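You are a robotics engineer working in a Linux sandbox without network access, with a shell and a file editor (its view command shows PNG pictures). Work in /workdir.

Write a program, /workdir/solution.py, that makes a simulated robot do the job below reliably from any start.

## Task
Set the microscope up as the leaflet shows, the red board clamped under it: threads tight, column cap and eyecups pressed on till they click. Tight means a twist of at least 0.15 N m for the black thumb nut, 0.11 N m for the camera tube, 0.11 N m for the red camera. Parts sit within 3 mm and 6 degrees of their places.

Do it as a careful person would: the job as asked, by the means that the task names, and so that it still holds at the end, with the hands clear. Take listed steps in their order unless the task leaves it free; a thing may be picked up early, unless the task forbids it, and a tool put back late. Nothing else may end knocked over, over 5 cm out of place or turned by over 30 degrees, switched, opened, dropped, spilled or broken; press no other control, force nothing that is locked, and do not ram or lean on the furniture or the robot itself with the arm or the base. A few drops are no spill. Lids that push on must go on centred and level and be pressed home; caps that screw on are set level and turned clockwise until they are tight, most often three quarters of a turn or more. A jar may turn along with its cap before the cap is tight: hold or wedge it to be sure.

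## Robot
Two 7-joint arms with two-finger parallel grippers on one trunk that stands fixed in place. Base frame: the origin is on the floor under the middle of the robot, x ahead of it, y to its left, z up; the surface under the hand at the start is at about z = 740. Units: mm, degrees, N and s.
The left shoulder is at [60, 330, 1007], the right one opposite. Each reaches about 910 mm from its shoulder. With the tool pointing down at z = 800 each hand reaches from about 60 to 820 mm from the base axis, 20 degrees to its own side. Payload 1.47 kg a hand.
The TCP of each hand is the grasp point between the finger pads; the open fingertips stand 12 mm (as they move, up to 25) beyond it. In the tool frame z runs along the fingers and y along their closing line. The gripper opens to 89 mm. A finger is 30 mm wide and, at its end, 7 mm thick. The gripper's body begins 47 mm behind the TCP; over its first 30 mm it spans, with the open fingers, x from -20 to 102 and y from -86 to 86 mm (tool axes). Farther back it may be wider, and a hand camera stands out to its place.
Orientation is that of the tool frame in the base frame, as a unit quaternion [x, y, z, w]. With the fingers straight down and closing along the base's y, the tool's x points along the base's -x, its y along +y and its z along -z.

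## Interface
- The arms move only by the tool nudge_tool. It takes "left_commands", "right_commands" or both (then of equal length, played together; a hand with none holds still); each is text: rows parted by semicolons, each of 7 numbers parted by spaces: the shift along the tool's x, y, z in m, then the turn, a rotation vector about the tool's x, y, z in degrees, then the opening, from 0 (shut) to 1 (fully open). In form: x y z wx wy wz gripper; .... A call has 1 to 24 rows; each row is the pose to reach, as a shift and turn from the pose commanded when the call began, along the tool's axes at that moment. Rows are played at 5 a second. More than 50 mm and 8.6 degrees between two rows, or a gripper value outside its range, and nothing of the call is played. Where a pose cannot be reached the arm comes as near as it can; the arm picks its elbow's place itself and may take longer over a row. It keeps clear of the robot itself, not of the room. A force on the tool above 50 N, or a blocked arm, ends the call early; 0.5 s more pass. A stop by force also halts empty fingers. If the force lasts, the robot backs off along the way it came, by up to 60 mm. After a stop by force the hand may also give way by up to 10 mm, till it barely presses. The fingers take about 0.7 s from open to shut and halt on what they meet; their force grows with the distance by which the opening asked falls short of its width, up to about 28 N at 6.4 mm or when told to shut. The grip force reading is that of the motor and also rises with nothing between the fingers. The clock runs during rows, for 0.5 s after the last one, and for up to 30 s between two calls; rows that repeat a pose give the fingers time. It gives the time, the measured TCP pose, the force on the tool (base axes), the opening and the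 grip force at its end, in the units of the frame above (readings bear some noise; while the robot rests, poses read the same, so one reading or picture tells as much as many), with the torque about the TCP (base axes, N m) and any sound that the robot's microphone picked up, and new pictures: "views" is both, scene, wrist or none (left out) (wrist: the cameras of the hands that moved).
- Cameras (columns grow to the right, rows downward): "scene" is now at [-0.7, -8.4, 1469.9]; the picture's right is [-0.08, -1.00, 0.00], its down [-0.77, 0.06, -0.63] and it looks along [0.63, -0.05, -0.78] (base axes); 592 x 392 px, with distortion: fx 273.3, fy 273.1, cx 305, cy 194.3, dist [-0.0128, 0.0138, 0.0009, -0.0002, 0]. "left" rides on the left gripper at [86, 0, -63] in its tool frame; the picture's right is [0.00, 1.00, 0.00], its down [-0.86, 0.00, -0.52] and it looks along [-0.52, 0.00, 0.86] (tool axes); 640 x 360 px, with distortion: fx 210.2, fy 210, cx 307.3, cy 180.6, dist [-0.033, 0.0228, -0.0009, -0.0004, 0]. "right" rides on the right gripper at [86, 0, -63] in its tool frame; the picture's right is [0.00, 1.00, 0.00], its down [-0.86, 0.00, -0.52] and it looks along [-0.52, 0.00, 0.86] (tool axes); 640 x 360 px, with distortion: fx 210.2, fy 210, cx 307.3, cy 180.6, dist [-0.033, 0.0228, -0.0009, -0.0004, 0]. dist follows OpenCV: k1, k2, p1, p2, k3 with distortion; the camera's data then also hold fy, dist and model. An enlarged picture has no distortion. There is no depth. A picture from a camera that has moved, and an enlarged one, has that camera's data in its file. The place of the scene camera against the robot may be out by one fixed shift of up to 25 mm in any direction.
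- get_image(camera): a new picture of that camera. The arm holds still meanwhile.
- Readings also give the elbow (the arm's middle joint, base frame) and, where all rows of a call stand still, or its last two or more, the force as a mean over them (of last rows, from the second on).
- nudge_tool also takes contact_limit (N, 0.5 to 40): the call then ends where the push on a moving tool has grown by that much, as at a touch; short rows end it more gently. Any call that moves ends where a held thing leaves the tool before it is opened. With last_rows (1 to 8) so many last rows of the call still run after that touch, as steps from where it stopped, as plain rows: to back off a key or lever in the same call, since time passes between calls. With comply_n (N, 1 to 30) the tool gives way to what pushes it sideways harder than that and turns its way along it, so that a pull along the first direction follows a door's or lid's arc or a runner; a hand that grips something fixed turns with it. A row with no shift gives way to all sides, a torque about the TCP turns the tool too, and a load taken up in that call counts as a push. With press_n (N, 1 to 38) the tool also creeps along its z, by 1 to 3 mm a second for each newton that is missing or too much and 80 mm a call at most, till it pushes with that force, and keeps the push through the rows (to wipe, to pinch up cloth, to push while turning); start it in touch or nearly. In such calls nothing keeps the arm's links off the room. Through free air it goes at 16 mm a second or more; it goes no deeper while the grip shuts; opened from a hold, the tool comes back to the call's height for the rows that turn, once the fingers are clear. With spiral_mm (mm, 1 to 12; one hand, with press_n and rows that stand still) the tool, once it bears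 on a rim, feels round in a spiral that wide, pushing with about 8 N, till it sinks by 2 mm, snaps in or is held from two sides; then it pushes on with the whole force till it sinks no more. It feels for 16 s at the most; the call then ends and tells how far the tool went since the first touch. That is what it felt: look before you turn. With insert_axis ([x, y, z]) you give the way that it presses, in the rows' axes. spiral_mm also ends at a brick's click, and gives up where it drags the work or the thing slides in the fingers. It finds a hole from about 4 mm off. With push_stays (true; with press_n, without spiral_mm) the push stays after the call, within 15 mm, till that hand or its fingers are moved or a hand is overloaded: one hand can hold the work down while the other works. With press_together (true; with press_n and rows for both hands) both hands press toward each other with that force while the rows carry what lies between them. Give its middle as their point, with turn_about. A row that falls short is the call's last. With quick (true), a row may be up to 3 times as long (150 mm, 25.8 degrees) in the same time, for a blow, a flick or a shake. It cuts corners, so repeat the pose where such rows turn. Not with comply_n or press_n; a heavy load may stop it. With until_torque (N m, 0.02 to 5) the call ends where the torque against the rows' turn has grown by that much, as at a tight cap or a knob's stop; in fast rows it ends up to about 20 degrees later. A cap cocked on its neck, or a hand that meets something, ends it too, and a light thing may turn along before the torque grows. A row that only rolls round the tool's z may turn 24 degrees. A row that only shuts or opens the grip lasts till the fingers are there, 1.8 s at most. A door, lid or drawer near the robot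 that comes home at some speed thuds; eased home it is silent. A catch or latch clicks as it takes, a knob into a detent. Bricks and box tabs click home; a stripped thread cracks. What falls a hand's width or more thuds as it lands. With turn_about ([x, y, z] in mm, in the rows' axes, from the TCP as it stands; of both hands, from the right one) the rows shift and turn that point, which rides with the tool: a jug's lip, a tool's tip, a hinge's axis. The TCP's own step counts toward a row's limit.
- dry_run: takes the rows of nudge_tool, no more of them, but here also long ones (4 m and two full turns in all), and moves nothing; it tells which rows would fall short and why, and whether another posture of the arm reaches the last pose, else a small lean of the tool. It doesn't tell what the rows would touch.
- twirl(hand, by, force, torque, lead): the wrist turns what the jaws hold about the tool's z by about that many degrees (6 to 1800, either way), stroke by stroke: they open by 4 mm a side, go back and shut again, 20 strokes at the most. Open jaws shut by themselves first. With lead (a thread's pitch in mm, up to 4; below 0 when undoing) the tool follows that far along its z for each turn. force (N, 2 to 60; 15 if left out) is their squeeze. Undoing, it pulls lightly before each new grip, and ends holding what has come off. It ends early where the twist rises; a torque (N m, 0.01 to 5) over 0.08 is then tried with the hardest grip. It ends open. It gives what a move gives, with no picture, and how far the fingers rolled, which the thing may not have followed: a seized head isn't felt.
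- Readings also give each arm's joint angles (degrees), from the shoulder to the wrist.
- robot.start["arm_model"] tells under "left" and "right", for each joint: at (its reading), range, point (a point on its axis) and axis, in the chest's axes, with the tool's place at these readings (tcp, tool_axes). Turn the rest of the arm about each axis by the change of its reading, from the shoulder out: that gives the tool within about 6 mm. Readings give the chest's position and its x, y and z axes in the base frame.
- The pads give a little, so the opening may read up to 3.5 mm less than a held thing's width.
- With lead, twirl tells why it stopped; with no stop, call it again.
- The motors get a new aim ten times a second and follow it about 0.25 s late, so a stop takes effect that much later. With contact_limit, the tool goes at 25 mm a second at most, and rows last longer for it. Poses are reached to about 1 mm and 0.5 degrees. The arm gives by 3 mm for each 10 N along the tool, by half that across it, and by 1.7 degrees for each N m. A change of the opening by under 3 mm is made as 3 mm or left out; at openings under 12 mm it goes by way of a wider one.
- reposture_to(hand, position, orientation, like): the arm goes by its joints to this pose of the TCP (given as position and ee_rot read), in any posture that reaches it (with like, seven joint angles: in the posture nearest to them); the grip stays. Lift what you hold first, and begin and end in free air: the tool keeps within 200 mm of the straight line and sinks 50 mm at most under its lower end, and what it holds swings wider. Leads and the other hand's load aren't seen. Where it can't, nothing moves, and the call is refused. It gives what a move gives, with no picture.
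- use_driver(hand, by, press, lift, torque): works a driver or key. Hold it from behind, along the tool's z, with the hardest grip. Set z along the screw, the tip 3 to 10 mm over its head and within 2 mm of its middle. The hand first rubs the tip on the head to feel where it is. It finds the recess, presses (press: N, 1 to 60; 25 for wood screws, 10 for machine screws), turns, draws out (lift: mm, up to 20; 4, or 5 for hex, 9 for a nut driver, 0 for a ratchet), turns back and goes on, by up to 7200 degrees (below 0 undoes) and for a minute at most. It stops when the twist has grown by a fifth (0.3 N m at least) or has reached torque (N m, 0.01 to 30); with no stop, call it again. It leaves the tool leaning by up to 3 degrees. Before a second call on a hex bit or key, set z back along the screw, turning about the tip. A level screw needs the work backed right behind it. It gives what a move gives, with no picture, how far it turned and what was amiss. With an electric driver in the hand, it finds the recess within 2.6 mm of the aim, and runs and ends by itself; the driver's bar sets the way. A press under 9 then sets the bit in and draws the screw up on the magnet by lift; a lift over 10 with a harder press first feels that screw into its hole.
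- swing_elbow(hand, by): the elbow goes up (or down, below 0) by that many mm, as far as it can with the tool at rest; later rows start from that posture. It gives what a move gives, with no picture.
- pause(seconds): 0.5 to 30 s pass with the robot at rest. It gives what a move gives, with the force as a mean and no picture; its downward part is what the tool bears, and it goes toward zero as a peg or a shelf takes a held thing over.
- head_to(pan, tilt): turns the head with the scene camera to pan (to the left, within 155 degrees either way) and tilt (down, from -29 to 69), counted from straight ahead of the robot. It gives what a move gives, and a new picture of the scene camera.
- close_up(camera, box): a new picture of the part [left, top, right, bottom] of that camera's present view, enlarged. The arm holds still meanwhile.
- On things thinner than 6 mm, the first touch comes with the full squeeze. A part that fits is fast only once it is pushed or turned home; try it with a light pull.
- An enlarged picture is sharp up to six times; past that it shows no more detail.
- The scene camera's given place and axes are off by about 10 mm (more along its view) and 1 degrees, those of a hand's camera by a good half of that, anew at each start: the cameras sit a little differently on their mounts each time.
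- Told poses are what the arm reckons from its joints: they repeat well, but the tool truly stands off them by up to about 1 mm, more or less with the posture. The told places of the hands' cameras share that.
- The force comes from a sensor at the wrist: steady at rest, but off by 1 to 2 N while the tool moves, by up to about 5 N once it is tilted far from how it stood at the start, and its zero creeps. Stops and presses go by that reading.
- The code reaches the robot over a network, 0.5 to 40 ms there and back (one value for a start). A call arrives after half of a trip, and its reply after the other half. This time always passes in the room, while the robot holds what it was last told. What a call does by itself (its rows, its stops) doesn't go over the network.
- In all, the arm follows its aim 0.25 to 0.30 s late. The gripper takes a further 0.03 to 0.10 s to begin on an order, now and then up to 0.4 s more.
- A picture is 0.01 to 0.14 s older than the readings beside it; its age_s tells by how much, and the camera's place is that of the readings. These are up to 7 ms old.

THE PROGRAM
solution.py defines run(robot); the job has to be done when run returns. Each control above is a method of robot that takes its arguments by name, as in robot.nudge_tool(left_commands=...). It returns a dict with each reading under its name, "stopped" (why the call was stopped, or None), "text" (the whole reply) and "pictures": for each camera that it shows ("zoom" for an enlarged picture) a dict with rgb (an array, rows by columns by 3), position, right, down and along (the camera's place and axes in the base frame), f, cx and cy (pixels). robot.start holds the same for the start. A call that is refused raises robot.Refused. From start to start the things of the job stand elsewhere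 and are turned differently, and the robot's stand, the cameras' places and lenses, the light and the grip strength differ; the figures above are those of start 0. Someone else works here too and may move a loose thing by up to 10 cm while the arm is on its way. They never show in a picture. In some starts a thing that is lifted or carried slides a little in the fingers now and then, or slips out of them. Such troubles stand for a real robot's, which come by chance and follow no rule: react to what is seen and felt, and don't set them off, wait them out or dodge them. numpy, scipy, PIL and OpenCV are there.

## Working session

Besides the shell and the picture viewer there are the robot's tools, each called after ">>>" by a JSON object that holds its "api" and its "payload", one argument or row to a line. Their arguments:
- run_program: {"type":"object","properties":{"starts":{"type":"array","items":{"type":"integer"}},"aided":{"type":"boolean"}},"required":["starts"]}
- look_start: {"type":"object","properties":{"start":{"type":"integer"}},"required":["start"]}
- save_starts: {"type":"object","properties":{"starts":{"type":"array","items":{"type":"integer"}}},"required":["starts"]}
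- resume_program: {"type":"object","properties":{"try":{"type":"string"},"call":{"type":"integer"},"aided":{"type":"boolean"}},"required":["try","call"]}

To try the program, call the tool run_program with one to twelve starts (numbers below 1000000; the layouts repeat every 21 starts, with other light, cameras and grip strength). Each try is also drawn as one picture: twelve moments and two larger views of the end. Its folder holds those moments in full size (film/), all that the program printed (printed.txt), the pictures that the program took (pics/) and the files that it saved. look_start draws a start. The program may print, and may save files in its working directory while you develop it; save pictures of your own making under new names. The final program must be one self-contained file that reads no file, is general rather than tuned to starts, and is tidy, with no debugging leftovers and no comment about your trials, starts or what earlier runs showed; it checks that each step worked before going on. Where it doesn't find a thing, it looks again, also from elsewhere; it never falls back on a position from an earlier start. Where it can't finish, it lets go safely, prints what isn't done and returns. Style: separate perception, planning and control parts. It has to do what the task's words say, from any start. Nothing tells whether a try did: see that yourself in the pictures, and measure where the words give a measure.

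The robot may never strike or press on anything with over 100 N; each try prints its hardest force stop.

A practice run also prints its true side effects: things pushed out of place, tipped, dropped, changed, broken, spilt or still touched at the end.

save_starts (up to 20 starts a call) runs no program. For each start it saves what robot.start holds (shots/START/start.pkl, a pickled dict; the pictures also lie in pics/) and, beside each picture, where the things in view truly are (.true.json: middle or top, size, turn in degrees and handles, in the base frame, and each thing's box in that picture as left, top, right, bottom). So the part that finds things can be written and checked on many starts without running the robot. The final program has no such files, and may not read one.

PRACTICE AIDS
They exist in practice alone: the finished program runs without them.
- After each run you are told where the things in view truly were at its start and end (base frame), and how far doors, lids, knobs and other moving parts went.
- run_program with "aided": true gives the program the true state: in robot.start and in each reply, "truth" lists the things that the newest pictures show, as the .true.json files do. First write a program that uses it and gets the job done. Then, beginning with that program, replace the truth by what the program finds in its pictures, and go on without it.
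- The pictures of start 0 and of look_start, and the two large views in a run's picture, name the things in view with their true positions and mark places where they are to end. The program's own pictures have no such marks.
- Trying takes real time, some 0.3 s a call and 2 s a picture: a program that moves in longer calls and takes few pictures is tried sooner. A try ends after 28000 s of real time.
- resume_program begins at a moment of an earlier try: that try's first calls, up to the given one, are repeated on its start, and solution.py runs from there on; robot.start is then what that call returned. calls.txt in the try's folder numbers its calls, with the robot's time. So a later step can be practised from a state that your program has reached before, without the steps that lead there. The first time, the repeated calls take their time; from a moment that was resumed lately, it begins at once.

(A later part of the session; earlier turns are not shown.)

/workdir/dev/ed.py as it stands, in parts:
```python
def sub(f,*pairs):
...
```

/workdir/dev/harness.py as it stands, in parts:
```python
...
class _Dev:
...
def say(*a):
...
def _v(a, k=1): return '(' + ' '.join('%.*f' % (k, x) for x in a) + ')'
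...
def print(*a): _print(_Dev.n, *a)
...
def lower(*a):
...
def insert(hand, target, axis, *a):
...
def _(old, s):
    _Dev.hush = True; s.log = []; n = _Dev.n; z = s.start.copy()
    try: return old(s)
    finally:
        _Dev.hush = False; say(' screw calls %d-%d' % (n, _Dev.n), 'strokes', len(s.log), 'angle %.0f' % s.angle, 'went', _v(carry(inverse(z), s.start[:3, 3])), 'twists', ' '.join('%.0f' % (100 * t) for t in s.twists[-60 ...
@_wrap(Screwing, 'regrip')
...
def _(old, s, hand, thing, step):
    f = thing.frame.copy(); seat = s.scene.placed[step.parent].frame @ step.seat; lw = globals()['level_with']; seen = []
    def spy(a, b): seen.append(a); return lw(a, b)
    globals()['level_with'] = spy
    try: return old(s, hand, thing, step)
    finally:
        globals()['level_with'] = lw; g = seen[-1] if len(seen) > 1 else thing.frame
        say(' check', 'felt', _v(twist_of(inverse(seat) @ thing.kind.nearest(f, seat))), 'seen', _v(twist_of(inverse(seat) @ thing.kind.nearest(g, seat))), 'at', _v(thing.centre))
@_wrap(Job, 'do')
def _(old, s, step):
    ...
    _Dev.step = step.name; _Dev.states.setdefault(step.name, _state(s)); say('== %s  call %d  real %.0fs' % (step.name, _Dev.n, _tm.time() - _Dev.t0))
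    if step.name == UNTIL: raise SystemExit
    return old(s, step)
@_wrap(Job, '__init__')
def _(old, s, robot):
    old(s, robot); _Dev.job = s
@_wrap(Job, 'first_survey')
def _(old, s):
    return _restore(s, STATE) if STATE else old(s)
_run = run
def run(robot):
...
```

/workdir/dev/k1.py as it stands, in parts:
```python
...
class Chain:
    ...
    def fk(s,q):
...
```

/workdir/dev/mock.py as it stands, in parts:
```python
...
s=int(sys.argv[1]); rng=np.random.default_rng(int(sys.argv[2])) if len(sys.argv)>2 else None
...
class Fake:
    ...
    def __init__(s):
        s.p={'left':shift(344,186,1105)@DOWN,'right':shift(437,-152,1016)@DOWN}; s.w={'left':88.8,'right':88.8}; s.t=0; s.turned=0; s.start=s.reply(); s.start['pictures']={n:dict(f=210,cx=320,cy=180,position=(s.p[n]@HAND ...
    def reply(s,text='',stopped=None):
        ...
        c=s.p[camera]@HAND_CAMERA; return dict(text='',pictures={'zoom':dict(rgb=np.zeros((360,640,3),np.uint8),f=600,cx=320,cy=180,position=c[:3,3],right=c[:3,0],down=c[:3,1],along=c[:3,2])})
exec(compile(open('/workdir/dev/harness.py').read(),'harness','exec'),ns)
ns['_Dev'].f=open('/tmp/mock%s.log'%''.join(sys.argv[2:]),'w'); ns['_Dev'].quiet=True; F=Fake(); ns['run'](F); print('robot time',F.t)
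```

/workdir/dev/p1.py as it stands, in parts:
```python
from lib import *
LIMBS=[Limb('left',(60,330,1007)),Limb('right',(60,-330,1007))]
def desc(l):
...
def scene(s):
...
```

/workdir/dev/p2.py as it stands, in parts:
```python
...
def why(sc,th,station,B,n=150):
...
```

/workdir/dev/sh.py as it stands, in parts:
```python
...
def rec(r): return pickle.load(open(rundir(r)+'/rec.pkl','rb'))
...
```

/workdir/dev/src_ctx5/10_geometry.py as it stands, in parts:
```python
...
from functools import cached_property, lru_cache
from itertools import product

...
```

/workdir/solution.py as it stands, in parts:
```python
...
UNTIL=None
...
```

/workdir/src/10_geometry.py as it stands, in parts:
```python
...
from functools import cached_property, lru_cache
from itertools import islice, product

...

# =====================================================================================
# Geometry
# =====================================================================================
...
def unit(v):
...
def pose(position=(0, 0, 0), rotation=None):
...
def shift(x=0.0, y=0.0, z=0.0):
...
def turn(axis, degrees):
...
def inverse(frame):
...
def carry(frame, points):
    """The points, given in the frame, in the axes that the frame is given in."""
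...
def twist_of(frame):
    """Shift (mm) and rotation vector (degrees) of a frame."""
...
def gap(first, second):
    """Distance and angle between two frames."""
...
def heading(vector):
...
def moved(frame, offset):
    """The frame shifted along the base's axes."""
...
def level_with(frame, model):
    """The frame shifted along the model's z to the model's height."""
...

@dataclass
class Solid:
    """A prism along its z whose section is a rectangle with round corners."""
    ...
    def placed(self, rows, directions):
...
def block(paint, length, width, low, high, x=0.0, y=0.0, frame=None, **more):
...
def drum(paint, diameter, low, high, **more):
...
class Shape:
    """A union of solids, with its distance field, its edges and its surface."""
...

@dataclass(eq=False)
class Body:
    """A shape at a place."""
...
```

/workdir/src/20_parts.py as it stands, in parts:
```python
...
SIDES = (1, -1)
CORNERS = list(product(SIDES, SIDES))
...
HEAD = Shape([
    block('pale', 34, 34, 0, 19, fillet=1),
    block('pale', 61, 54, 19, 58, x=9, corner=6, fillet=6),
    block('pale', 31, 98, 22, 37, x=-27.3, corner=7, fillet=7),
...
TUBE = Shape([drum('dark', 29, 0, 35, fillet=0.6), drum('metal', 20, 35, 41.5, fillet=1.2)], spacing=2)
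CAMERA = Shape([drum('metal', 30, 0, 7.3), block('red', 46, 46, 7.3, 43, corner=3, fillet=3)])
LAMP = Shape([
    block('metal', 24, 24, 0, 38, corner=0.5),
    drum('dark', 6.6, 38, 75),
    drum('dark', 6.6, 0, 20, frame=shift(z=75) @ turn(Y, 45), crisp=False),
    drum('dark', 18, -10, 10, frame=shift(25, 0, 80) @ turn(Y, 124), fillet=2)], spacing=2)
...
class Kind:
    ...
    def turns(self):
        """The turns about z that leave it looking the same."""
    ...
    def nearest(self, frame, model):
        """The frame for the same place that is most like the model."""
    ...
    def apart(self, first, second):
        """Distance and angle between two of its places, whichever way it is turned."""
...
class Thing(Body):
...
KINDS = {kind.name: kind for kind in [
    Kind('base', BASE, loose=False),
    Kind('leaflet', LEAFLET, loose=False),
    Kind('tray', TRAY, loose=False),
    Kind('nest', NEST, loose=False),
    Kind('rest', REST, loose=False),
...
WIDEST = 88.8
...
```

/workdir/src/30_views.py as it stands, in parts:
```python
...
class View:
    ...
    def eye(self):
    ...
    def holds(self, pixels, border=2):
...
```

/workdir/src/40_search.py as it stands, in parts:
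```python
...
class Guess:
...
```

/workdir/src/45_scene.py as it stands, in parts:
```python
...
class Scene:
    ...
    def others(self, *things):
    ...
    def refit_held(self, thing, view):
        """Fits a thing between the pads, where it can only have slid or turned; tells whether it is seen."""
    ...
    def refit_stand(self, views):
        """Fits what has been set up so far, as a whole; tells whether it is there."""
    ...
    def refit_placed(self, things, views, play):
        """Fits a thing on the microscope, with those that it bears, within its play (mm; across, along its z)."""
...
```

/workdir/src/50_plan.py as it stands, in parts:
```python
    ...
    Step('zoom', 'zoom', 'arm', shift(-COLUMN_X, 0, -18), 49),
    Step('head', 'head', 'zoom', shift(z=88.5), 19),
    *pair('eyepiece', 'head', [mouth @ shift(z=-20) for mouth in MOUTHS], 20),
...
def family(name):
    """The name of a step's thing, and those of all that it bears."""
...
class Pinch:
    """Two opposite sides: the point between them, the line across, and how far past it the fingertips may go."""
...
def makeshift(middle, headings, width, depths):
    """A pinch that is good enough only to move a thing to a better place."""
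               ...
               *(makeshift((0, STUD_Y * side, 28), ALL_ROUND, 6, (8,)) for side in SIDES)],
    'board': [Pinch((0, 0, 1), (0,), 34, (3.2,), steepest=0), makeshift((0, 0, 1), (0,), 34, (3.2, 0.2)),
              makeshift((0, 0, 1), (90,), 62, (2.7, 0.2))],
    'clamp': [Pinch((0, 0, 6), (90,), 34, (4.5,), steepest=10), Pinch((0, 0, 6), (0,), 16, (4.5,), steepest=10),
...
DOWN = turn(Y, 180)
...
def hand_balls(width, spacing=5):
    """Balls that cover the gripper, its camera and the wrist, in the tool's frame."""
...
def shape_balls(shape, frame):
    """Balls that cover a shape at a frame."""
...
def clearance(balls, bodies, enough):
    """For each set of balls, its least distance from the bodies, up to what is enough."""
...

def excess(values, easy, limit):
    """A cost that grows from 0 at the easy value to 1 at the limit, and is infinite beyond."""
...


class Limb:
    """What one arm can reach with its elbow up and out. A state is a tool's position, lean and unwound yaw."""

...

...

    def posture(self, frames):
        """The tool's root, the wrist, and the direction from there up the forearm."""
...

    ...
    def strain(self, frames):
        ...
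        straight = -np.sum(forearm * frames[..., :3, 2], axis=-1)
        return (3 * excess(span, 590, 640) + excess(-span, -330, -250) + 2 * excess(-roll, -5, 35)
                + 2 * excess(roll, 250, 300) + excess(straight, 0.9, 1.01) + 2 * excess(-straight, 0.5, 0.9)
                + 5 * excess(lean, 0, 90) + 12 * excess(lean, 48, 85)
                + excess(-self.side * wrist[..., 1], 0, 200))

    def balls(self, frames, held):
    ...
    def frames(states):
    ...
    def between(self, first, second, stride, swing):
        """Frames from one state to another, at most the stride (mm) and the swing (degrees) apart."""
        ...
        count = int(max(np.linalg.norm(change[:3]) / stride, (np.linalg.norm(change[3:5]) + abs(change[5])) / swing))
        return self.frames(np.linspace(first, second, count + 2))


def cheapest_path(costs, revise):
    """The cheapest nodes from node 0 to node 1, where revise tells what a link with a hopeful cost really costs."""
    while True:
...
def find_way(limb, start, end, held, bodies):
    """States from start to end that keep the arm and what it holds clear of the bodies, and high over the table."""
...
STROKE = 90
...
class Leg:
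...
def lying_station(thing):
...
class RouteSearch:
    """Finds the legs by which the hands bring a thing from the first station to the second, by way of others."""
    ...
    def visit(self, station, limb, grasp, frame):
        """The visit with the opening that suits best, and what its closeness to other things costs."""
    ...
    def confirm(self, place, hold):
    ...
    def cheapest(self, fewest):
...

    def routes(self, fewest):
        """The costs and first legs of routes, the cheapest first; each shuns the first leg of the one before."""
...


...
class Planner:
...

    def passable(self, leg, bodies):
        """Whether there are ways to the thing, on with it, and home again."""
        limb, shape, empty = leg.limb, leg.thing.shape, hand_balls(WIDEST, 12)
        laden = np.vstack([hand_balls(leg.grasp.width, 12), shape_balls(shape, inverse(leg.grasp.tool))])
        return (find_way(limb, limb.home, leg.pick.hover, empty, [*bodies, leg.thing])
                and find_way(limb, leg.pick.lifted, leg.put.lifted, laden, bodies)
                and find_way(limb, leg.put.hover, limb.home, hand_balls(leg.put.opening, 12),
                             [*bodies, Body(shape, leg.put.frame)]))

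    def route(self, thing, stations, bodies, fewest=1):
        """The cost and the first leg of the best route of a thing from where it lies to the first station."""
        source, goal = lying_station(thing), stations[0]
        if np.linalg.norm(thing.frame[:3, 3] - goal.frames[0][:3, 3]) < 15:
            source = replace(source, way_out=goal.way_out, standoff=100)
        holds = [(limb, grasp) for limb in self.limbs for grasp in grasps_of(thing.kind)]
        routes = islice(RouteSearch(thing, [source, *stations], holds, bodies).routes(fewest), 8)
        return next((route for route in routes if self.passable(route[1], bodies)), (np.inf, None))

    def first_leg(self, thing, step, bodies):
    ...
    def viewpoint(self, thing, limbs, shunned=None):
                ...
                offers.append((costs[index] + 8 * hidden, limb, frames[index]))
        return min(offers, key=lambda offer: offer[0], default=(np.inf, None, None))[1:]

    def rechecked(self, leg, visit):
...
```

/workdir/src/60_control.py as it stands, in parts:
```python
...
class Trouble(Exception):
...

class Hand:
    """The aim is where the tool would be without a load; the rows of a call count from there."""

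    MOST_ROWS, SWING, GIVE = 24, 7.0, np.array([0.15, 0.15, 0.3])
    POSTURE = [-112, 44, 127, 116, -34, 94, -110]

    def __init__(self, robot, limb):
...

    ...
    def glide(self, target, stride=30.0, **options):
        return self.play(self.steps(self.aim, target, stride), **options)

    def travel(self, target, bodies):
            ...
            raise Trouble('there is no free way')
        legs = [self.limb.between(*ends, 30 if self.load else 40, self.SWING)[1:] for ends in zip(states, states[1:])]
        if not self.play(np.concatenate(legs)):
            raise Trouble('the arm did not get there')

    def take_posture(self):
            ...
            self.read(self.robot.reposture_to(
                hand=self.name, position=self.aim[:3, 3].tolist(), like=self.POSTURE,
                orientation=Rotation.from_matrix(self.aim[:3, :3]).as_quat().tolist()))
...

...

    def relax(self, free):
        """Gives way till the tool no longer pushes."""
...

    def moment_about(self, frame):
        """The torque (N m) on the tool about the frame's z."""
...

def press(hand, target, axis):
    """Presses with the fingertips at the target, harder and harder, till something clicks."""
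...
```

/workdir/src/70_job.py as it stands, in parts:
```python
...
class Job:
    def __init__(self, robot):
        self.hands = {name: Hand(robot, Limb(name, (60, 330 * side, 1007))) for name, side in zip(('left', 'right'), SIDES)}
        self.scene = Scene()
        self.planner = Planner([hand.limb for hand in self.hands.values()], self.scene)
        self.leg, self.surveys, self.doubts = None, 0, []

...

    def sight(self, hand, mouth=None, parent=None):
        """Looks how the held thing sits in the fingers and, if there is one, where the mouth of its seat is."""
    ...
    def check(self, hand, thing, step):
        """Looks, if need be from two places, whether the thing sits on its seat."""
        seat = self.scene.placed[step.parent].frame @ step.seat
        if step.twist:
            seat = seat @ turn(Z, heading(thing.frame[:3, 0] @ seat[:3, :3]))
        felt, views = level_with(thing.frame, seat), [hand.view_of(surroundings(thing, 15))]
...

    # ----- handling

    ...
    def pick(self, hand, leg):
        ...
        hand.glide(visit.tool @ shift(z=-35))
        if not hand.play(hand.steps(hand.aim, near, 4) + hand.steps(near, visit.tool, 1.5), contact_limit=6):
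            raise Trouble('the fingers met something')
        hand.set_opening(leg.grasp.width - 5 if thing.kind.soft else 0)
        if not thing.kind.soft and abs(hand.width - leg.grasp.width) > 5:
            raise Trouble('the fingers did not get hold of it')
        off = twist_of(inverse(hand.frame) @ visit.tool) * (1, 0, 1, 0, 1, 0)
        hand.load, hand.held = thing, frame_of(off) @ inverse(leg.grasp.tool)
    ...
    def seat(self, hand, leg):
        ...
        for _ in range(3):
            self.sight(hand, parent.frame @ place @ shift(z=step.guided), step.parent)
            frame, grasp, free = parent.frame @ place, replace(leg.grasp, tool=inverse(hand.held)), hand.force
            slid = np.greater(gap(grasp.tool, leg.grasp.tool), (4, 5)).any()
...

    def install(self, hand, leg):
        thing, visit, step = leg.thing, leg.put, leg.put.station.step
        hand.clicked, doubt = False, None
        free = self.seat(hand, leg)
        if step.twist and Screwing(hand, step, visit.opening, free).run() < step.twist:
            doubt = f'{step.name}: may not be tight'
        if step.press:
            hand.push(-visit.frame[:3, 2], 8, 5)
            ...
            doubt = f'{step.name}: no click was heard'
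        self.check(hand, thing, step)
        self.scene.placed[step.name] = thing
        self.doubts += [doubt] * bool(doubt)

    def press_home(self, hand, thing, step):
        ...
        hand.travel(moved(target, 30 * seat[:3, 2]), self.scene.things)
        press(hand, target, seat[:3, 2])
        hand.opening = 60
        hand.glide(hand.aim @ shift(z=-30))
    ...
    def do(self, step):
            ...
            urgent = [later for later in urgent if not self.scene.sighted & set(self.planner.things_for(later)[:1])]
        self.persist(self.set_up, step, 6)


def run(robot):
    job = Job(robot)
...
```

```bash
cd /workdir/dev; export OMP_NUM_THREADS=1 OPENBLAS_NUM_THREADS=1; cat > k4.py <<'E'
from k1 import *
rows=[];FR=[]
for r in sorted(glob.glob('/workdir/runs/018_*')):
    R=pickle.load(open(r+'/rec.pkl','rb')); S=R['start']; C={h:Chain(S['arm_model'][h],np.array(S['chest position'])) for h in('left','right')}
    for n,(name,k,rep) in enumerate(R['replies']):
        if isinstance(rep,str) or 'left_position' not in rep or n<10: continue
        for h,side in (('left',1),('right',-1)):
            c=k.get(h+'_commands')
            if c and k.get('contact_limit') in (5,6):
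                q=np.array(rep[h+'_joint angles']); T,P,A=C[h].fk(q)
                sh=P[0]; w=P[4]; e=P[3]; back=unit(sh-w); level=unit(np.cross(back,Z)); up=np.cross(level,back)
                sw=np.degrees(np.arctan2((e-w)@level*side,(e-w)@up))
                rows.append([side,sw,*q]); FR.append(T)
A=np.array(rows); FR=np.array(FR); ok=A[:,7]>0; A=A[ok]; FR=FR[ok]; s=A[:,0]; print(len(A))
root=FR[:,:3,3]-246.8*FR[:,:3,2]; rel=root-np.c_[np.full(len(s),60),330*s,np.full(len(s),1007)]
radial=np.degrees(np.arctan2(rel[:,1]*s,rel[:,0]))
F=np.c_[np.ones(len(s)),radial,rel[:,2]/100,np.linalg.norm(rel,axis=1)/100-5,FR[:,0,2],FR[:,1,2]*s]
for cols in ([0,1],[0,1,2],[0,1,2,3],[0,1,2,4,5]):
    c=np.linalg.lstsq(F[:,cols],A[:,1],rcond=None)[0]; e=A[:,1]-F[:,cols]@c; print(cols,c,np.percentile(e,[0,1,5,50,95,99,100]))
for side in (1,-1):
    L=Limb('x',(60,330*side,1007)); m=s==side; f=FR[m]; j7=A[m,8]
    roll=L.roll(f)[1]; c=np.polyfit(roll,j7,1); print(side,c,np.percentile(j7-np.polyval(c,roll),[0,1,5,50,95,99,100]))
    for nm,sw in (('30',np.full(m.sum(),30.)),('reg',np.clip(40+1.1*radial[m],-30,80))):
        L.SWIVEL=np.radians(sw)[:,None]; r,w,fa=L.posture(f); u=np.einsum('ni,nij->nj',w-r,f[:,:3,:3]); e=(np.degrees(np.arctan2(-side*u[:,1],-u[:,0]))-j7+180)%360-180
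        j6=np.degrees(np.arccos(-np.sum(fa*f[:,:3,2],axis=1)))
        print('  ',nm,np.percentile(e,[0,1,5,50,95,99,100]),'j6',np.percentile(j6-A[m,7],[0,1,5,50,95,99,100]))
E
python3 k4.py
```

```text
307
[0, 1] [23.83  0.68] [-78.31 -63.56 -46.09   2.46  44.03  48.82  57.04]
[0, 1, 2] [23.2   0.73  1.57] [-79.04 -63.7  -45.48   1.4   44.47  50.97  59.16]
[0, 1, 2, 3] [20.7   0.74  1.16  4.24] [-78.46 -62.31 -45.62   2.3   41.8   48.34  62.48]
[0, 1, 2, 4, 5] [ 18.38   0.56   0.2    2.27 -47.2 ] [-70.26 -64.91 -44.7    2.48  44.21  50.94  57.94]
1 [   0.98 -170.4 ] [-35.82 -31.93 -27.68  -2.54  24.5   53.25  69.77]
   30 [-19.43 -18.73 -15.82  20.15  48.67  55.43  56.53] j6 [-20.49 -16.91  -6.98   8.25  29.17  33.2   34.14]
   reg [-38.16 -32.27 -18.81  -1.91  47.96  59.7   63.66] j6 [-17.64 -15.64 -11.61  -1.09  15.6   29.86  35.78]
-1 [   0.93 -158.28] [-46.29 -42.25 -35.92   6.48  31.1  111.91 113.77]
   30 [-54.76 -54.19 -25.58   7.97  54.21  62.49  67.62] j6 [-21.93 -18.65 -15.07   1.2   19.68  35.12  41.47]
   reg [-48.46 -40.73 -22.31  -0.01  52.54  74.29  78.  ] j6 [-31.56 -20.46 -16.54  -1.91  25.61  31.59  40.01]
```

```bash
cd /workdir/dev; export OMP_NUM_THREADS=1 OPENBLAS_NUM_THREADS=1; cp -r ../src src_ctx7; python3 j1.py 018_start5 left 500 700 | grep repos | head -2; cat > /tmp/e1.py <<'E'
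from ed import *
sub('20_parts.py',
"    block('pale', 34, 34, 0, 19, fillet=1),\n","    block('pale', 34, 34, 0, 19, x=2.6, fillet=1),\n",
"CAMERA = Shape([drum('metal', 30, 0, 7.3), block('red', 46, 46, 7.3, 43, corner=3, fillet=3)])",
"""CAMERA = Shape([
    drum('metal', 30, 0, 7.3),
    block('red', 41.6, 41.6, 7.3, 43),
    block('red', 46, 41.6, 9.5, 40.8),
    block('red', 41.6, 46, 9.5, 40.8)])""")
sub('50_plan.py',"shift(z=88.5), 19)","shift(-2.6, 0, 88.5), 19)")
between('50_plan.py','class Limb:','    def posture(self, frames):','''class Joints:
    """An arm's joints as the robot tells them. They follow the tool by the least motion, and shun their ends."""

    HOME = np.array([-134.0, 67, 139, 131, -39, 105, -104])

    def __init__(self, model, chest):
        self.zero, (self.low, self.high) = np.array(model['at']), np.transpose(model['range'])
        self.points, self.axes = np.add(model['point'], chest), unit(model['axis'])
        self.tool = pose(np.add(model['tcp'], chest), np.transpose(model['tool_axes']))

    def links(self, angles):
        """The tool's frame, and a point and the direction of each axis."""
        swings = Rotation.from_rotvec(self.axes * (angles - self.zero)[:, None], degrees=True).as_matrix()
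        frame, points, axes = pose(), [], []
        for point, axis, swing in zip(self.points, self.axes, swings):
            points.append(carry(frame, point))
            axes.append(frame[:3, :3] @ axis)
            frame = frame @ pose(point - swing @ point, swing)
        return frame @ self.tool, np.array(points), np.array(axes)

    def follow(self, frames):
        """The angles and the points of the joints as the tool goes from home through the frames."""
        angles = self.HOME
        for frame in np.repeat(frames, 2, axis=0):
            tool, points, axes = self.links(angles)
            miss = np.r_[(frame - tool)[:3, 3] / 300, Rotation.from_matrix(frame[:3, :3] @ tool[:3, :3].T).as_rotvec()]
            effect = np.c_[np.cross(axes, tool[:3, 3] - points) / 300, axes].T
            ease = 0.1 * (angles.clip(self.low + 30, self.high - 30) - angles)
            wanted = np.linalg.solve(effect @ effect.T + 1e-4 * np.eye(6), np.degrees(miss) - effect @ ease)
            angles = angles + ease + effect.T @ wanted
            yield angles, points


class Limb:
    """What one arm can reach with its elbow up and out. A state is a tool's position, lean and unwound yaw."""

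    UPPER, FORE, FORE_BEND, TOOL, OFFSET, SWIVEL = 297.7, 351.2, np.radians(12.7), 246.8, 76.0, np.radians(30)
    UNSEEN_ROOM = [Body(Shape([block('grey', 900, 600, 0, 900)], 100), shift(y=950 * side)) for side in SIDES]

    def __init__(self, name, joints):
        self.name, self.joints, self.shoulder = name, joints, joints.points[0]
        self.side, self.shunned = np.sign(self.shoulder[1]), []
        self.home = shift(300, 480 * self.side, 1060) @ turn(Z, 60 * self.side) @ DOWN

''')
sub('50_plan.py',
"""        return (3 * excess(span, 590, 640) + excess(-span, -330, -250) + 2 * excess(-roll, -5, 35)
                + 2 * excess(roll, 250, 300) + excess(straight, 0.9, 1.01) + 2 * excess(-straight, 0.5, 0.9)
                + 5 * excess(lean, 0, 90) + 12 * excess(lean, 48, 85)
                + excess(-self.side * wrist[..., 1], 0, 200))
""","""        return (3 * excess(span, 590, 640) + excess(-span, -330, -250) + 3 * excess(-roll, -20, 30)
                + 2 * excess(roll, 250, 300) + 2 * excess(straight, 0.8, 1.01) + 2 * excess(-straight, 0.5, 0.9)
                + 5 * excess(lean, 0, 90) + 12 * excess(lean, 42, 80) + excess(-self.side * wrist[..., 1], 0, 200)
                + sum(4 * resemble(frames, frame) for frame in self.shunned))

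    def copes(self, frames, bodies):
        \"\"\"Whether the arm gets from home through the frames with its joints off their ends and its forearm clear.\"\"\"
        angles, points = (np.array(track) for track in zip(*self.joints.follow(frames)))
        spare = np.minimum(angles - self.joints.low, self.joints.high - angles).min()
        forearm = np.insert(np.linspace(points[:, 4], points[:, 3], 7, axis=1), 3, 55, axis=2)
        return spare > 8 and angles[:, 5].min() > 20 and clearance(forearm, [*bodies, *self.UNSEEN_ROOM], 1).min() > 0
""",
'''def excess(values, easy, limit):''','''def resemble(frames, model):
    """Which of the frames are within about 20 degrees and a finger's length of the model."""
    near = np.linalg.norm((frames - model)[..., :3, 3], axis=-1) < 60
    return near & (np.sum((frames * model)[..., :3, :3], axis=(-2, -1)) > 2.87)


def excess(values, easy, limit):''',
'''        return self.frames(np.linspace(first, second, count + 2))
''','''        return self.frames(np.linspace(first, second, count + 2))

    def along(self, states, stride, swing):
        return np.concatenate([self.between(*ends, stride, swing)[1:] for ends in zip(states, states[1:])])
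''')
between('50_plan.py','    def routes(self, fewest):','# =====================================================================================\n# Planning: what to do next','''    def shun(self, place, limb, tool):
        """Makes those of an arm's holds dearer that bring its tool to the station much as in this frame."""
        rows = [row for row, hold in enumerate(self.holds) if hold[0] is limb]
        tools = np.array([self.holds[row][1].tool for row in rows])
        for spin, frame in enumerate(self.stations[place].frames):
            self.hopes[place][rows, spin] += 3 * resemble(tools, inverse(frame) @ tool)
        self.costs[place] = self.hopes[place].min(axis=1)

    def route(self, fewest, passable):
        """The cost and the first leg of the cheapest route whose legs are all passable."""
        verdicts = {}
        while len(verdicts) < 30 and (found := self.cheapest(fewest))[1]:
            cost, links = found
            calls = sorted((place, hold) for origin, hold, end in links for place in (origin, end))
            if not all(self.confirm(place, hold) for place, hold in calls):
                continue
            legs = [Leg(self.thing, *self.holds[hold], self.confirm(origin, hold), self.confirm(end, hold))
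                    for origin, hold, end in links]
            for leg, (origin, hold, end) in zip(legs, links):
                if (leg.pick, leg.put) not in verdicts:
                    verdicts[leg.pick, leg.put] = passable(leg)
                if not verdicts[leg.pick, leg.put]:
                    self.hopes[origin][hold] = np.inf
                    self.shun(origin, leg.limb, leg.pick.tool)
                    self.shun(end, leg.limb, leg.put.tool)
                    break
            else:
                return cost, legs[0]
        return np.inf, None


''')
sub('50_plan.py','''@dataclass
class Visit:''','''@dataclass(eq=False)
class Visit:''')
between('50_plan.py','    def passable(self, leg, bodies):','    def route(self, thing, stations','''    def passable(self, leg, bodies):
        """Whether there are ways to the thing, on with it and home again, and whether the arm copes with them."""
        limb, pick, put, shape = leg.limb, leg.pick, leg.put, leg.thing.shape
        laden = np.vstack([hand_balls(leg.grasp.width, 12), shape_balls(shape, inverse(leg.grasp.tool))])
        stroke = put.frame @ turn(Z, -put.station.stroke) @ leg.grasp.tool
        parts = ((limb.home, pick.hover, hand_balls(WIDEST, 12), [Body(shape, pick.frame)], [pick.tool]),
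                 (pick.lifted, put.lifted, laden, [], [put.tool, stroke, put.tool]),
                 (put.hover, limb.home, hand_balls(put.opening, 12), [Body(shape, put.frame)], []))
        states = []
        for start, end, balls, more, then in parts:
            way = find_way(limb, start, end, balls, [*bodies, *more])
            if way is None:
                return False
            states += [*way, *map(limb.state, then)]
        return limb.copes(limb.along(states, 40, 7), bodies)

''')
sub('50_plan.py','''        routes = islice(RouteSearch(thing, [source, *stations], holds, bodies).routes(fewest), 8)
        return next((route for route in routes if self.passable(route[1], bodies)), (np.inf, None))
''','''        return RouteSearch(thing, [source, *stations], holds, bodies).route(fewest, lambda leg: self.passable(leg, bodies))
''',
'''        return min(offers, key=lambda offer: offer[0], default=(np.inf, None, None))[1:]
''','''        for _, limb, frame in sorted(offers, key=lambda offer: offer[0]):
            way = find_way(limb, limb.home, frame, hand_balls(WIDEST, 12), self.scene.things)
            if way and limb.copes(limb.along(way, 40, 7), self.scene.things):
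                return limb, frame
        return None, None
''')
sub('10_geometry.py','from itertools import islice, product','from itertools import product')
sub('/workdir/dev/p1.py'[9:],"LIMBS=[Limb('left',(60,330,1007)),Limb('right',(60,-330,1007))]","ST=pickle.load(open('/workdir/shots/0/start.pkl','rb'))\nLIMBS=[Limb(n,Joints(ST['arm_model'][n],ST['chest position'])) for n in ('left','right')]")
E
PYTHONPATH=. python3 /tmp/e1.py; python3 - <<'E'
from p1 import *
for l in LIMBS:
    T=l.joints.links(Joints.HOME)[0]; print(l.shoulder,gap(T,l.home))
E
time python3 p1.py 3 5 0
```

```text
541 repos 1 [ 300.  480. 1061.] J [-133.   67.  139.  131.  -39.  106. -105.] E [ -88.  538. 1160.] 
596 repos 1 [ 300.  480. 1061.] J [-134.   67.  139.  131.  -39.  105. -105.] E [ -90.  538. 1158.] 
[  60.   330.  1006.9] (np.float64(3.0618709219046556), np.float64(1.1307465233715817))
[  60.  -330.  1006.9] (np.float64(3.060503671449066), np.float64(1.1224281236095202))
3 [603. -90.] [6, 6, 5, 5, 6, 6] 144s 
   sleeve: sleeve r g27/6.4 (829,-49 l28 r157 o67)>(465,-75 l27 r240 o67) | sleeve r g27/2.2 (465,-75 l27 r77 o52)>(699,-89 l28 r205 o45) [inf, 22.7, 3.8] 32s
   EARLY left lamp lamp r g0/0.7 (702,-450 l0 r173 o38)>(459,-75 l0 r32 o38) [9.4] 7s
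   EARLY tube tube r g105/3.5 (742,-362 l15 r-1 o43)>(674,-282 l15 r127 o43) [22.1] 3s
   tube: tube r g27/2.4 (674,-282 l61 r100 o43)>(617,-89 l27 r-8 o36) [11.2, 17.4] 17s
5 [602.  60.] [6, 6, 5, 5, 6, 6] 127s 
   left nut: nut r g34/2.0 (842,-23 l35 r185 o38)>(601,103 l35 r117 o31) [9.3] 2s
   sleeve: sleeve l g49/2.7 (892,303 l50 r125 o52)>(698,59 l49 r96 o45) [13.4, 18.5] 6s
   EARLY left lamp lamp r g0/0.7 (675,-180 l0 r198 o38)>(459,75 l0 r45 o38) [8.1] 6s
   EARLY tube tube r g89/5.9 (782,39 l45 r131 o55)>(465,-455 l0 r160 o55) [32.7] 31s
   arm: arm l g49/2.3 (867,452 l48 r130 o66)>(582,419 l49 r87 o66) | arm l g14/0.6 (582,419 l14 r102 o66)>(699,59 l14 r205 o59) [inf, 17.1, 1.4] 12s
   tube: tube r g59/3.4 (465,-455 l29 r235 o43)>(465,-25 l59 r71 o43) | tube l g7/0.3 (465,-25 l8 r192 o43)>(617,59 l7 r207 o36) [inf, 15.5, 1.3] 13s
0 [602. -91.] [6, 6, 5, 5, 6, 6] 210s 
   left nut: nut r g34/1.9 (813,-67 l35 r126 o31)>(440,50 l34 r74 o38) | nut r g0/0.3 (440,50 l0 r120 o38)>(601,-47 l0 r102 o31) [inf, 13.7, 0.8] 28s
   EARLY left lamp lamp r g14/0.6 (769,-244 l15 r203 o38)>(487,269 l14 r174 o38) [10.2] 8s
   EARLY tube tube r g104/4.3 (776,-354 l21 r199 o43)>(674,-482 l15 r289 o43) [29.7] 11s
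   head: head r g7/5.3 (481,158 l26 r54 o34)>(679,-308 l7 r118 o34) | head r g0/0.0 (679,-308 l0 r31 o68)>(598,-91 l0 r23 o61) [14.4, 12.5, 0.3] 33s
   tube: tube r g59/3.4 (674,-482 l29 r271 o43)>(465,0 l59 r88 o43) | tube r g7/0.3 (465,0 l8 r189 o43)>(615,-91 l8 r156 o36) [inf, 15.4, 1.0] 20s
real	8m1.893s
user	7m58.148s
sys	0m3.660s
```

```bash
cd /workdir/dev; export OMP_NUM_THREADS=1 OPENBLAS_NUM_THREADS=1; cat > p3.py <<'E'
from p2 import *
from sh import rec
R=rec('018_start8'); s=[x for x in R['shots'] if x['tag']=='lie board'][-1]
sc=Scene(); th=Thing(KINDS['board'],s['things'][0][1]); sc.things=[Thing(KINDS[n],f) for n,f in s['others']]+[th]; sc.outline=np.array(R['states']['board']['outline'])
sc.placed={k:[t for t in sc.things if t.kind.name==k][0] for k in ('base','holder')}
print(twist_of(inverse(sc.placed['base'].frame)@th.frame),th.frame[:3,3],twist_of(sc.placed['base'].frame),twist_of(sc.placed['holder'].frame))
why(sc,th,lying_station(th),sc.others(th))
th.frame=sc.placed['holder'].frame@shift(4,0,14)
why(sc,th,lying_station(th),sc.others(th))
E
python3 p3.py; python3 shm.py 018_start8:$(python3 -c "
from sh import rec
R=rec('018_start8'); print([i for i,x in enumerate(R['shots']) if x['tag']=='lie board'][-1])" ) c1
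```

```text
[ -35.16 -100.72   20.25   -0.      0.01    9.48] [ 567.15 -140.43  760.01] [602.36 -39.72 739.76   0.    -0.01  -0.03] [602.66 -39.03 759.76   0.08   0.01  -0.08]
    419 {'r:base': 85, 'l:base': 39, 'r:holder': 13, 'l:holder': 6, 'r:table': 2, 'l:eyecup': 2, 'l:table': 1, 'r:holder/arm': 1, 'r:base/arm': 1} nearest miss (np.float64(-2.0), 'r:', 'base', '/arm', 62, 14)
    421 {'r:holder': 67, 'l:holder': 46, 'r:base': 14, 'l:base': 10, 'l:sleeve': 4, 'r:ok0': 4, 'l:table': 2, 'r:holder/arm': 2, 'l:ok0': 1} nearest miss (np.float64(-1.2), 'r:', 'holder', '/arm', 34, 8)
```

View /tmp/m.png

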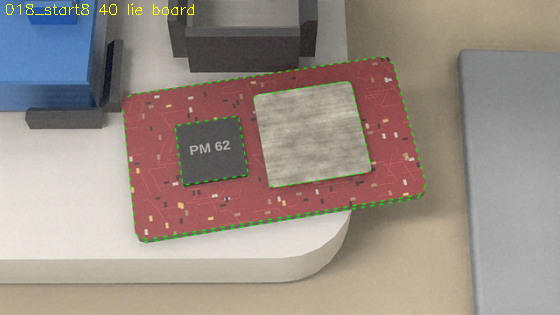

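```bash
cd /workdir/dev; export OMP_NUM_THREADS=1 OPENBLAS_NUM_THREADS=1; cat > /tmp/e2.py <<'E'
from ed import *
sub('50_plan.py',
"""    'board': [Pinch((0, 0, 1), (0,), 34, (3.2,), steepest=0), makeshift((0, 0, 1), (0,), 34, (3.2, 0.2)),
              makeshift((0, 0, 1), (90,), 62, (2.7, 0.2))],""",
"""    'board': [Pinch((0, 0, 1), (0,), 34, (3.2,), steepest=0), makeshift((0, 0, 1), (90,), 62, (2.7, -0.3)),
              *(makeshift((0, y, 1), (0,), 34, (3.2, -0.3)) for y in (0, 24, -24))],""")
sub('60_control.py',
"    POSTURE = [-112, 44, 127, 116, -34, 94, -110]\n","",
"like=self.POSTURE,","like=Joints.HOME.tolist(),",
"""        return self.play(self.steps(self.aim, target, stride), **options)
""","""        done = self.play(self.steps(self.aim, target, stride), **options)
        return self.glide(target, stride, **options) if 'left the tool' in self.text else done
""",
"""        legs = [self.limb.between(*ends, 30 if self.load else 40, self.SWING)[1:] for ends in zip(states, states[1:])]
        if not self.play(np.concatenate(legs)):
            raise""","""        if not self.play(self.limb.along(states, 30 if self.load else 40, self.SWING)):
            self.limb.shunned.append(target)
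            raise""")
between('60_control.py','    def relax(self, free):','    def moment_about','''    def bear(self, force):
        """Moves by as much as the arm has to bend for the force on the tool to become this."""
        self.play([moved(self.aim, self.bend(force))] * 3, loaded=True)

    def relax(self, free):
        """Gives way till the tool no longer pushes."""
        for _ in range(3):
            if np.linalg.norm(self.force - free) > 4:
                self.bear(free)
        self.aim = self.frame

''')
between('60_control.py','def press(hand, target, axis):',None,'''def press(hand, target, axis, line):
    """Sets the fingertips down along the axis and presses against the line, harder and harder, till something clicks."""
    free = hand.force
    lower(hand, target, axis, 9)
    for newtons in (10, 15, 20, 24, 28, 32, 35, 38, 40, 41, 42, 42):
        if not hand.clicked and gap(hand.frame, target)[0] < 11:
            hand.bear(free + newtons * line)
    hand.relax(free)
    hand.glide(moved(target, 30 * axis), stride=10)


class Screwing:
    """Runs a held thing down its thread stroke by stroke, and tightens it in small turns."""

    NUDGE, SLACK, DRAG = 3.0, 0.06, 0.12

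    def __init__(self, hand, step, visit, free):
        self.hand, self.step, self.visit, self.free = hand, step, visit, free
        self.thing, self.tool, self.width = hand.load, inverse(hand.held), hand.width
        self.start, self.angle = hand.aim @ hand.held, 0.0
        self.idles, self.twists = [], [0.0] * 3

    def turn_to(self, angle, **options):
        angles = np.linspace(self.angle, angle, int(abs(angle - self.angle) / 8.2) + 2)[1:]
        done = self.hand.play([self.start @ turn(Z, -each) @ self.tool for each in angles], loaded=True, **options)
        self.angle = angle if done else -twist_of(inverse(self.start) @ self.hand.aim @ inverse(self.tool))[5]
        return done

    def centre(self):
        """Shifts the axis to where the fingers feel it."""
        across = self.hand.bend(self.free) @ self.start[:3, :3] * (1, 1, 0)
        self.start = self.start @ pose(0.7 * across.clip(-1, 1))

    def regrip(self):
        """Goes back for another stroke, noting what the sensor reads with open fingers at both its ends."""
        hand = self.hand
        hand.set_opening(self.visit.opening)
        if self.angle < STROKE - 20:
            self.turn_to(STROKE)
        at_end, height = hand.moment_about(self.start), carry(inverse(self.visit.frame), self.start[:3, 3])[2]
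        self.start = self.start @ shift(z=-self.step.lead * STROKE / 360 * (height > -1.5))
        self.turn_to(0)
        self.idles.append((hand.moment_about(self.start), at_end))
        self.free = hand.force
        hand.set_opening(0)
        if hand.width < self.width - 4:
            raise Slip('it is no longer on its thread')
        self.centre()

    def feel(self):
        """The twist (N m) with which the thing resists, as the median of the last readings."""
        idle = np.interp(self.angle, (0, STROKE), np.mean(self.idles[-5:], axis=0))
        self.twists.append(self.hand.moment_about(self.start) - idle)
        return np.median(self.twists[-3:])

    def run(self):
        """Turns till the twist is well over what is asked, or stays level as the fingers slip; gives that twist."""
        strokes, careful = int(360 / STROKE * (self.step.guided / self.step.lead + 2)), 0
        self.turn_to(STROKE, until_torque=0.15)
        self.regrip()
        for _ in range(strokes + 400):
            if self.angle > STROKE - 1:
                if len(self.idles) > strokes:
                    break
                self.regrip()
            if careful:
                self.turn_to(min(self.angle + self.NUDGE, STROKE))
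            elif not self.turn_to(STROKE, until_torque=0.1):
                careful = 6
            twist = self.feel()
            self.thing.frame = self.start @ turn(Z, -self.angle)
            if twist > 1.5 * self.step.twist:
                return twist
            if np.sum(np.greater(self.twists[-30:], self.DRAG)) >= 24:
                return np.median(self.twists[-15:])
            careful = 5 if twist > self.SLACK or self.twists[-1] > 1.5 * self.SLACK else max(careful - 1, 0)
            if not careful:
                self.centre()
        return 0.0
''')
sub('70_job.py',
"""        self.hands = {name: Hand(robot, Limb(name, (60, 330 * side, 1007))) for name, side in zip(('left', 'right'), SIDES)}
        self.scene = Scene()
        self.planner = Planner([hand.limb for hand in self.hands.values()], self.scene)
""","""        arms, chest = robot.start['arm_model'], robot.start['chest position']
        limbs = [Limb(name, Joints(arms[name], chest)) for name in ('left', 'right')]
        self.hands, self.scene = {limb.name: Hand(robot, limb) for limb in limbs}, Scene()
        self.planner = Planner(limbs, self.scene)
""")
between('70_job.py','    def sight(self, hand, mouth=None, parent=None):','    # ----- handling','''    def locate(self, hand, view, mouth, parent):
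        """Fits the microscope, and the parent on it, to a close view and to a wide one round the mouth of a seat."""
        views = [view, hand.view_of(square(mouth, 130))]
        if not self.scene.refit_stand(views):
            raise Trouble('the microscope is not where it was')
        if parent != 'base':
            things = [self.scene.placed[name] for name in family(parent) if name in self.scene.placed]
            self.scene.refit_placed(things, views, (0.8, 0.3))

    def sight(self, hand, points=()):
        """Looks how the held thing sits in the fingers; gives the view, which also shows the points."""
        thing = hand.load
        view = hand.view_of(np.vstack([surroundings(thing, 6), *points]))
        thing.frame = view.tool @ hand.held
        if not self.scene.refit_held(thing, view) and thing.kind.soft:
            raise Slip('it is not in the fingers')
        hand.held = inverse(view.tool) @ thing.frame
        return view

    def check(self, hand, thing, step):
        """Looks, if need be from two places, whether the thing sits on its seat."""
        parent, eye = self.scene.placed[step.parent], None
        felt = level_with(inverse(parent.frame) @ thing.frame, step.seat)
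        for play in ((1.5, 0.8), (3, 2.5)):
            views = [hand.view_of(surroundings(thing, 15))] if eye is None else self.look_at(thing, [hand.limb], eye)
            for view in views:
                self.locate(hand, view, thing.frame, step.parent)
                seat, thing.frame, eye = parent.frame @ step.seat, parent.frame @ felt, view.eye
                if step.twist:
                    seat = seat @ turn(Z, heading(thing.frame[:3, 0] @ seat[:3, :3]))
                support = self.scene.refit_placed([thing], views, play)
                distance, angle = thing.kind.apart(thing.frame, seat)
                across = thing.kind.apart(level_with(thing.frame, seat), seat)[0]
                if support > Guess.FAIR and distance < 5 and angle < 6 and (across < 2.7 or not step.drop):
                    return
        raise Trouble('it does not sit in its place')

''')
sub('70_job.py',
"""        if not hand.play(hand.steps(hand.aim, near, 4) + hand.steps(near, visit.tool, 1.5), contact_limit=6):
            raise Trouble('the fingers met something')
""","""        deepest = visit.tool @ shift(z=0 if leg.grasp.firm else 1.8)
        hand.play(hand.steps(hand.aim, near, 4) + hand.steps(near, deepest, 1.2), contact_limit=6)
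        if gap(hand.frame, visit.tool)[0] > 3:
            hand.limb.shunned.append(visit.tool)
            raise Trouble('the fingers met something')
""",
"""            raise Trouble('the fingers did not get hold of it')
""","""            hand.limb.shunned.append(visit.tool)
            raise Trouble('the fingers did not get hold of it')
""",
"""            self.sight(hand, parent.frame @ place @ shift(z=step.guided), step.parent)
""","""            mouth = parent.frame @ place @ shift(z=step.guided)
            self.locate(hand, self.sight(hand, square(mouth, 20)), mouth, step.parent)
""",
"""        if step.twist and Screwing(hand, step, visit.opening, free).run() < step.twist:
            doubt = f'{step.name}: may not be tight'
""","""        if step.twist and Screwing(hand, step, replace(visit, frame=self.seat_of(step)), free).run() < step.twist:
            doubt = f'{step.name}: may not be tight'
""",
"""        self.check(hand, thing, step)
        self.scene.placed[step.name] = thing
""","""        if doubt or not (step.twist or step.press):
            self.check(hand, thing, step)
        thing.frame = level_with(thing.frame, self.seat_of(step))
        self.scene.placed[step.name] = thing
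""",
"""        seat = self.scene.placed[step.parent].frame @ step.seat
        thing.frame = level_with(thing.frame, seat)
        target""","""        \"\"\"Presses along the thing's axis, slanting toward the microscope's middle plane so as not to twist it.\"\"\"
        seat, base = self.seat_of(step), self.scene.placed['base'].frame
        thing.frame = level_with(thing.frame, seat)
        target""",
"        press(hand, target, seat[:3, 2])\n",
"        press(hand, target, seat[:3, 2], unit(seat[:3, 2] + base[:3, 1] * (inverse(base) @ seat)[1, 3] / 150))\n",
"    def install(self, hand, leg):\n","""    def seat_of(self, step):
        return self.scene.placed[step.parent].frame @ step.seat

    def install(self, hand, leg):
""",
"""        self.persist(self.set_up, step, 6)
""","""        self.persist(self.set_up, step, 6)
        for limb in self.planner.limbs:
            limb.shunned.clear()
""")
sub('60_control.py','''class Hand:
''','''def square(frame, reach):
    return carry(frame, [(x * reach, y * reach, 0) for x, y in CORNERS])


class Hand:
''')
sub('dev/harness.py',
"""    f = thing.frame.copy(); seat = s.scene.placed[step.parent].frame @ step.seat; lw = globals()['level_with']; seen = []
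    def spy(a, b): seen.append(a); return lw(a, b)
    globals()['level_with'] = spy
    try: return old(s, hand, thing, step)
    finally:
        globals()['level_with'] = lw; g = seen[-1] if len(seen) > 1 else thing.frame
        say(' check', 'felt', _v(twist_of(inverse(seat) @ thing.kind.nearest(f, seat))), 'seen', _v(twist_of(inverse(seat) @ thing.kind.nearest(g, seat))), 'at', _v(thing.centre))
""","""    def rel(): seat = s.seat_of(step); return _v(twist_of(inverse(seat) @ thing.kind.nearest(thing.frame, seat)))
    felt = rel()
    try: return old(s, hand, thing, step)
    finally: say(' check', 'felt', felt, 'seen', rel(), 'at', _v(thing.centre))
""",
"""    try: return old(s)
    finally:
        _Dev.hush = False; say(' screw calls""","""    r = None
    try: r = old(s); return r
    finally:
        _Dev.hush = False; say(' screw', r and round(r, 3), 'idle', _v(np.mean(s.idles[-5:] or [[0]], axis=0), 2), 'calls""",
"s.twists[-60:]","s.twists[-50:]",
"""    if step.name == UNTIL: raise SystemExit
    return old(s, step)
""","""    if step.name == UNTIL: raise SystemExit
    try: return old(s, step)
    finally: _truth(s)
def _truth(job):
    robot = job.hands['left'].robot
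    if 'truth' not in robot.start: return
    T = robot.get_image(camera='scene')['truth']; T = T['things'] if isinstance(T, dict) else T; b = job.scene.placed['base'].frame
    say(' TRUTH', '; '.join('%s %g,%g,%g y%g t%g' % (t['name'].split()[-1], *t['centre'], t.get('yaw', 0), t.get('tilt', 0)) for t in T if abs(t['centre'][0] - b[0, 3] - 20) < 115 and abs(t['centre'][1] - b[1, 3]) < 115))
""")
E
PYTHONPATH=. python3 /tmp/e2.py; python3 p3.py; sed -i "s/s.start=s.reply();/s.start=s.reply(); s.start.update({k:v for k,v in pickle.load(open('\/workdir\/shots\/0\/start.pkl','rb')).items() if k in ('arm_model','chest position')});/" mock.py; grep -n "self.sight" ../src/70_job.py
```

```text
[ -35.16 -100.72   20.25   -0.      0.01    9.48] [ 567.15 -140.43  760.01] [602.36 -39.72 739.76   0.    -0.01  -0.03] [602.66 -39.03 759.76   0.08   0.01  -0.08]
    822 {'r:base': 79, 'l:base': 34, 'r:holder': 17, 'l:holder': 10, 'r:base/arm': 2, 'l:holder/arm': 1, 'l:eyecup': 1, 'r:eyecup': 1, 'r:ok34': 1} nearest miss (np.float64(-1.0), 'l:', 'holder', '/arm', 62, 8)
    826 {'r:holder': 59, 'l:holder': 53, 'r:base': 12, 'l:base': 6, 'r:ok0': 5, 'l:sleeve': 4, 'l:ok0': 3, 'l:table': 3, 'r:ok7': 3} nearest miss (np.float64(-1.2), 'r:', 'holder', '/arm', 34, 14)
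173:        self.sight(hand)
186:            self.locate(hand, self.sight(hand, square(mouth, 20)), mouth, step.parent)
```

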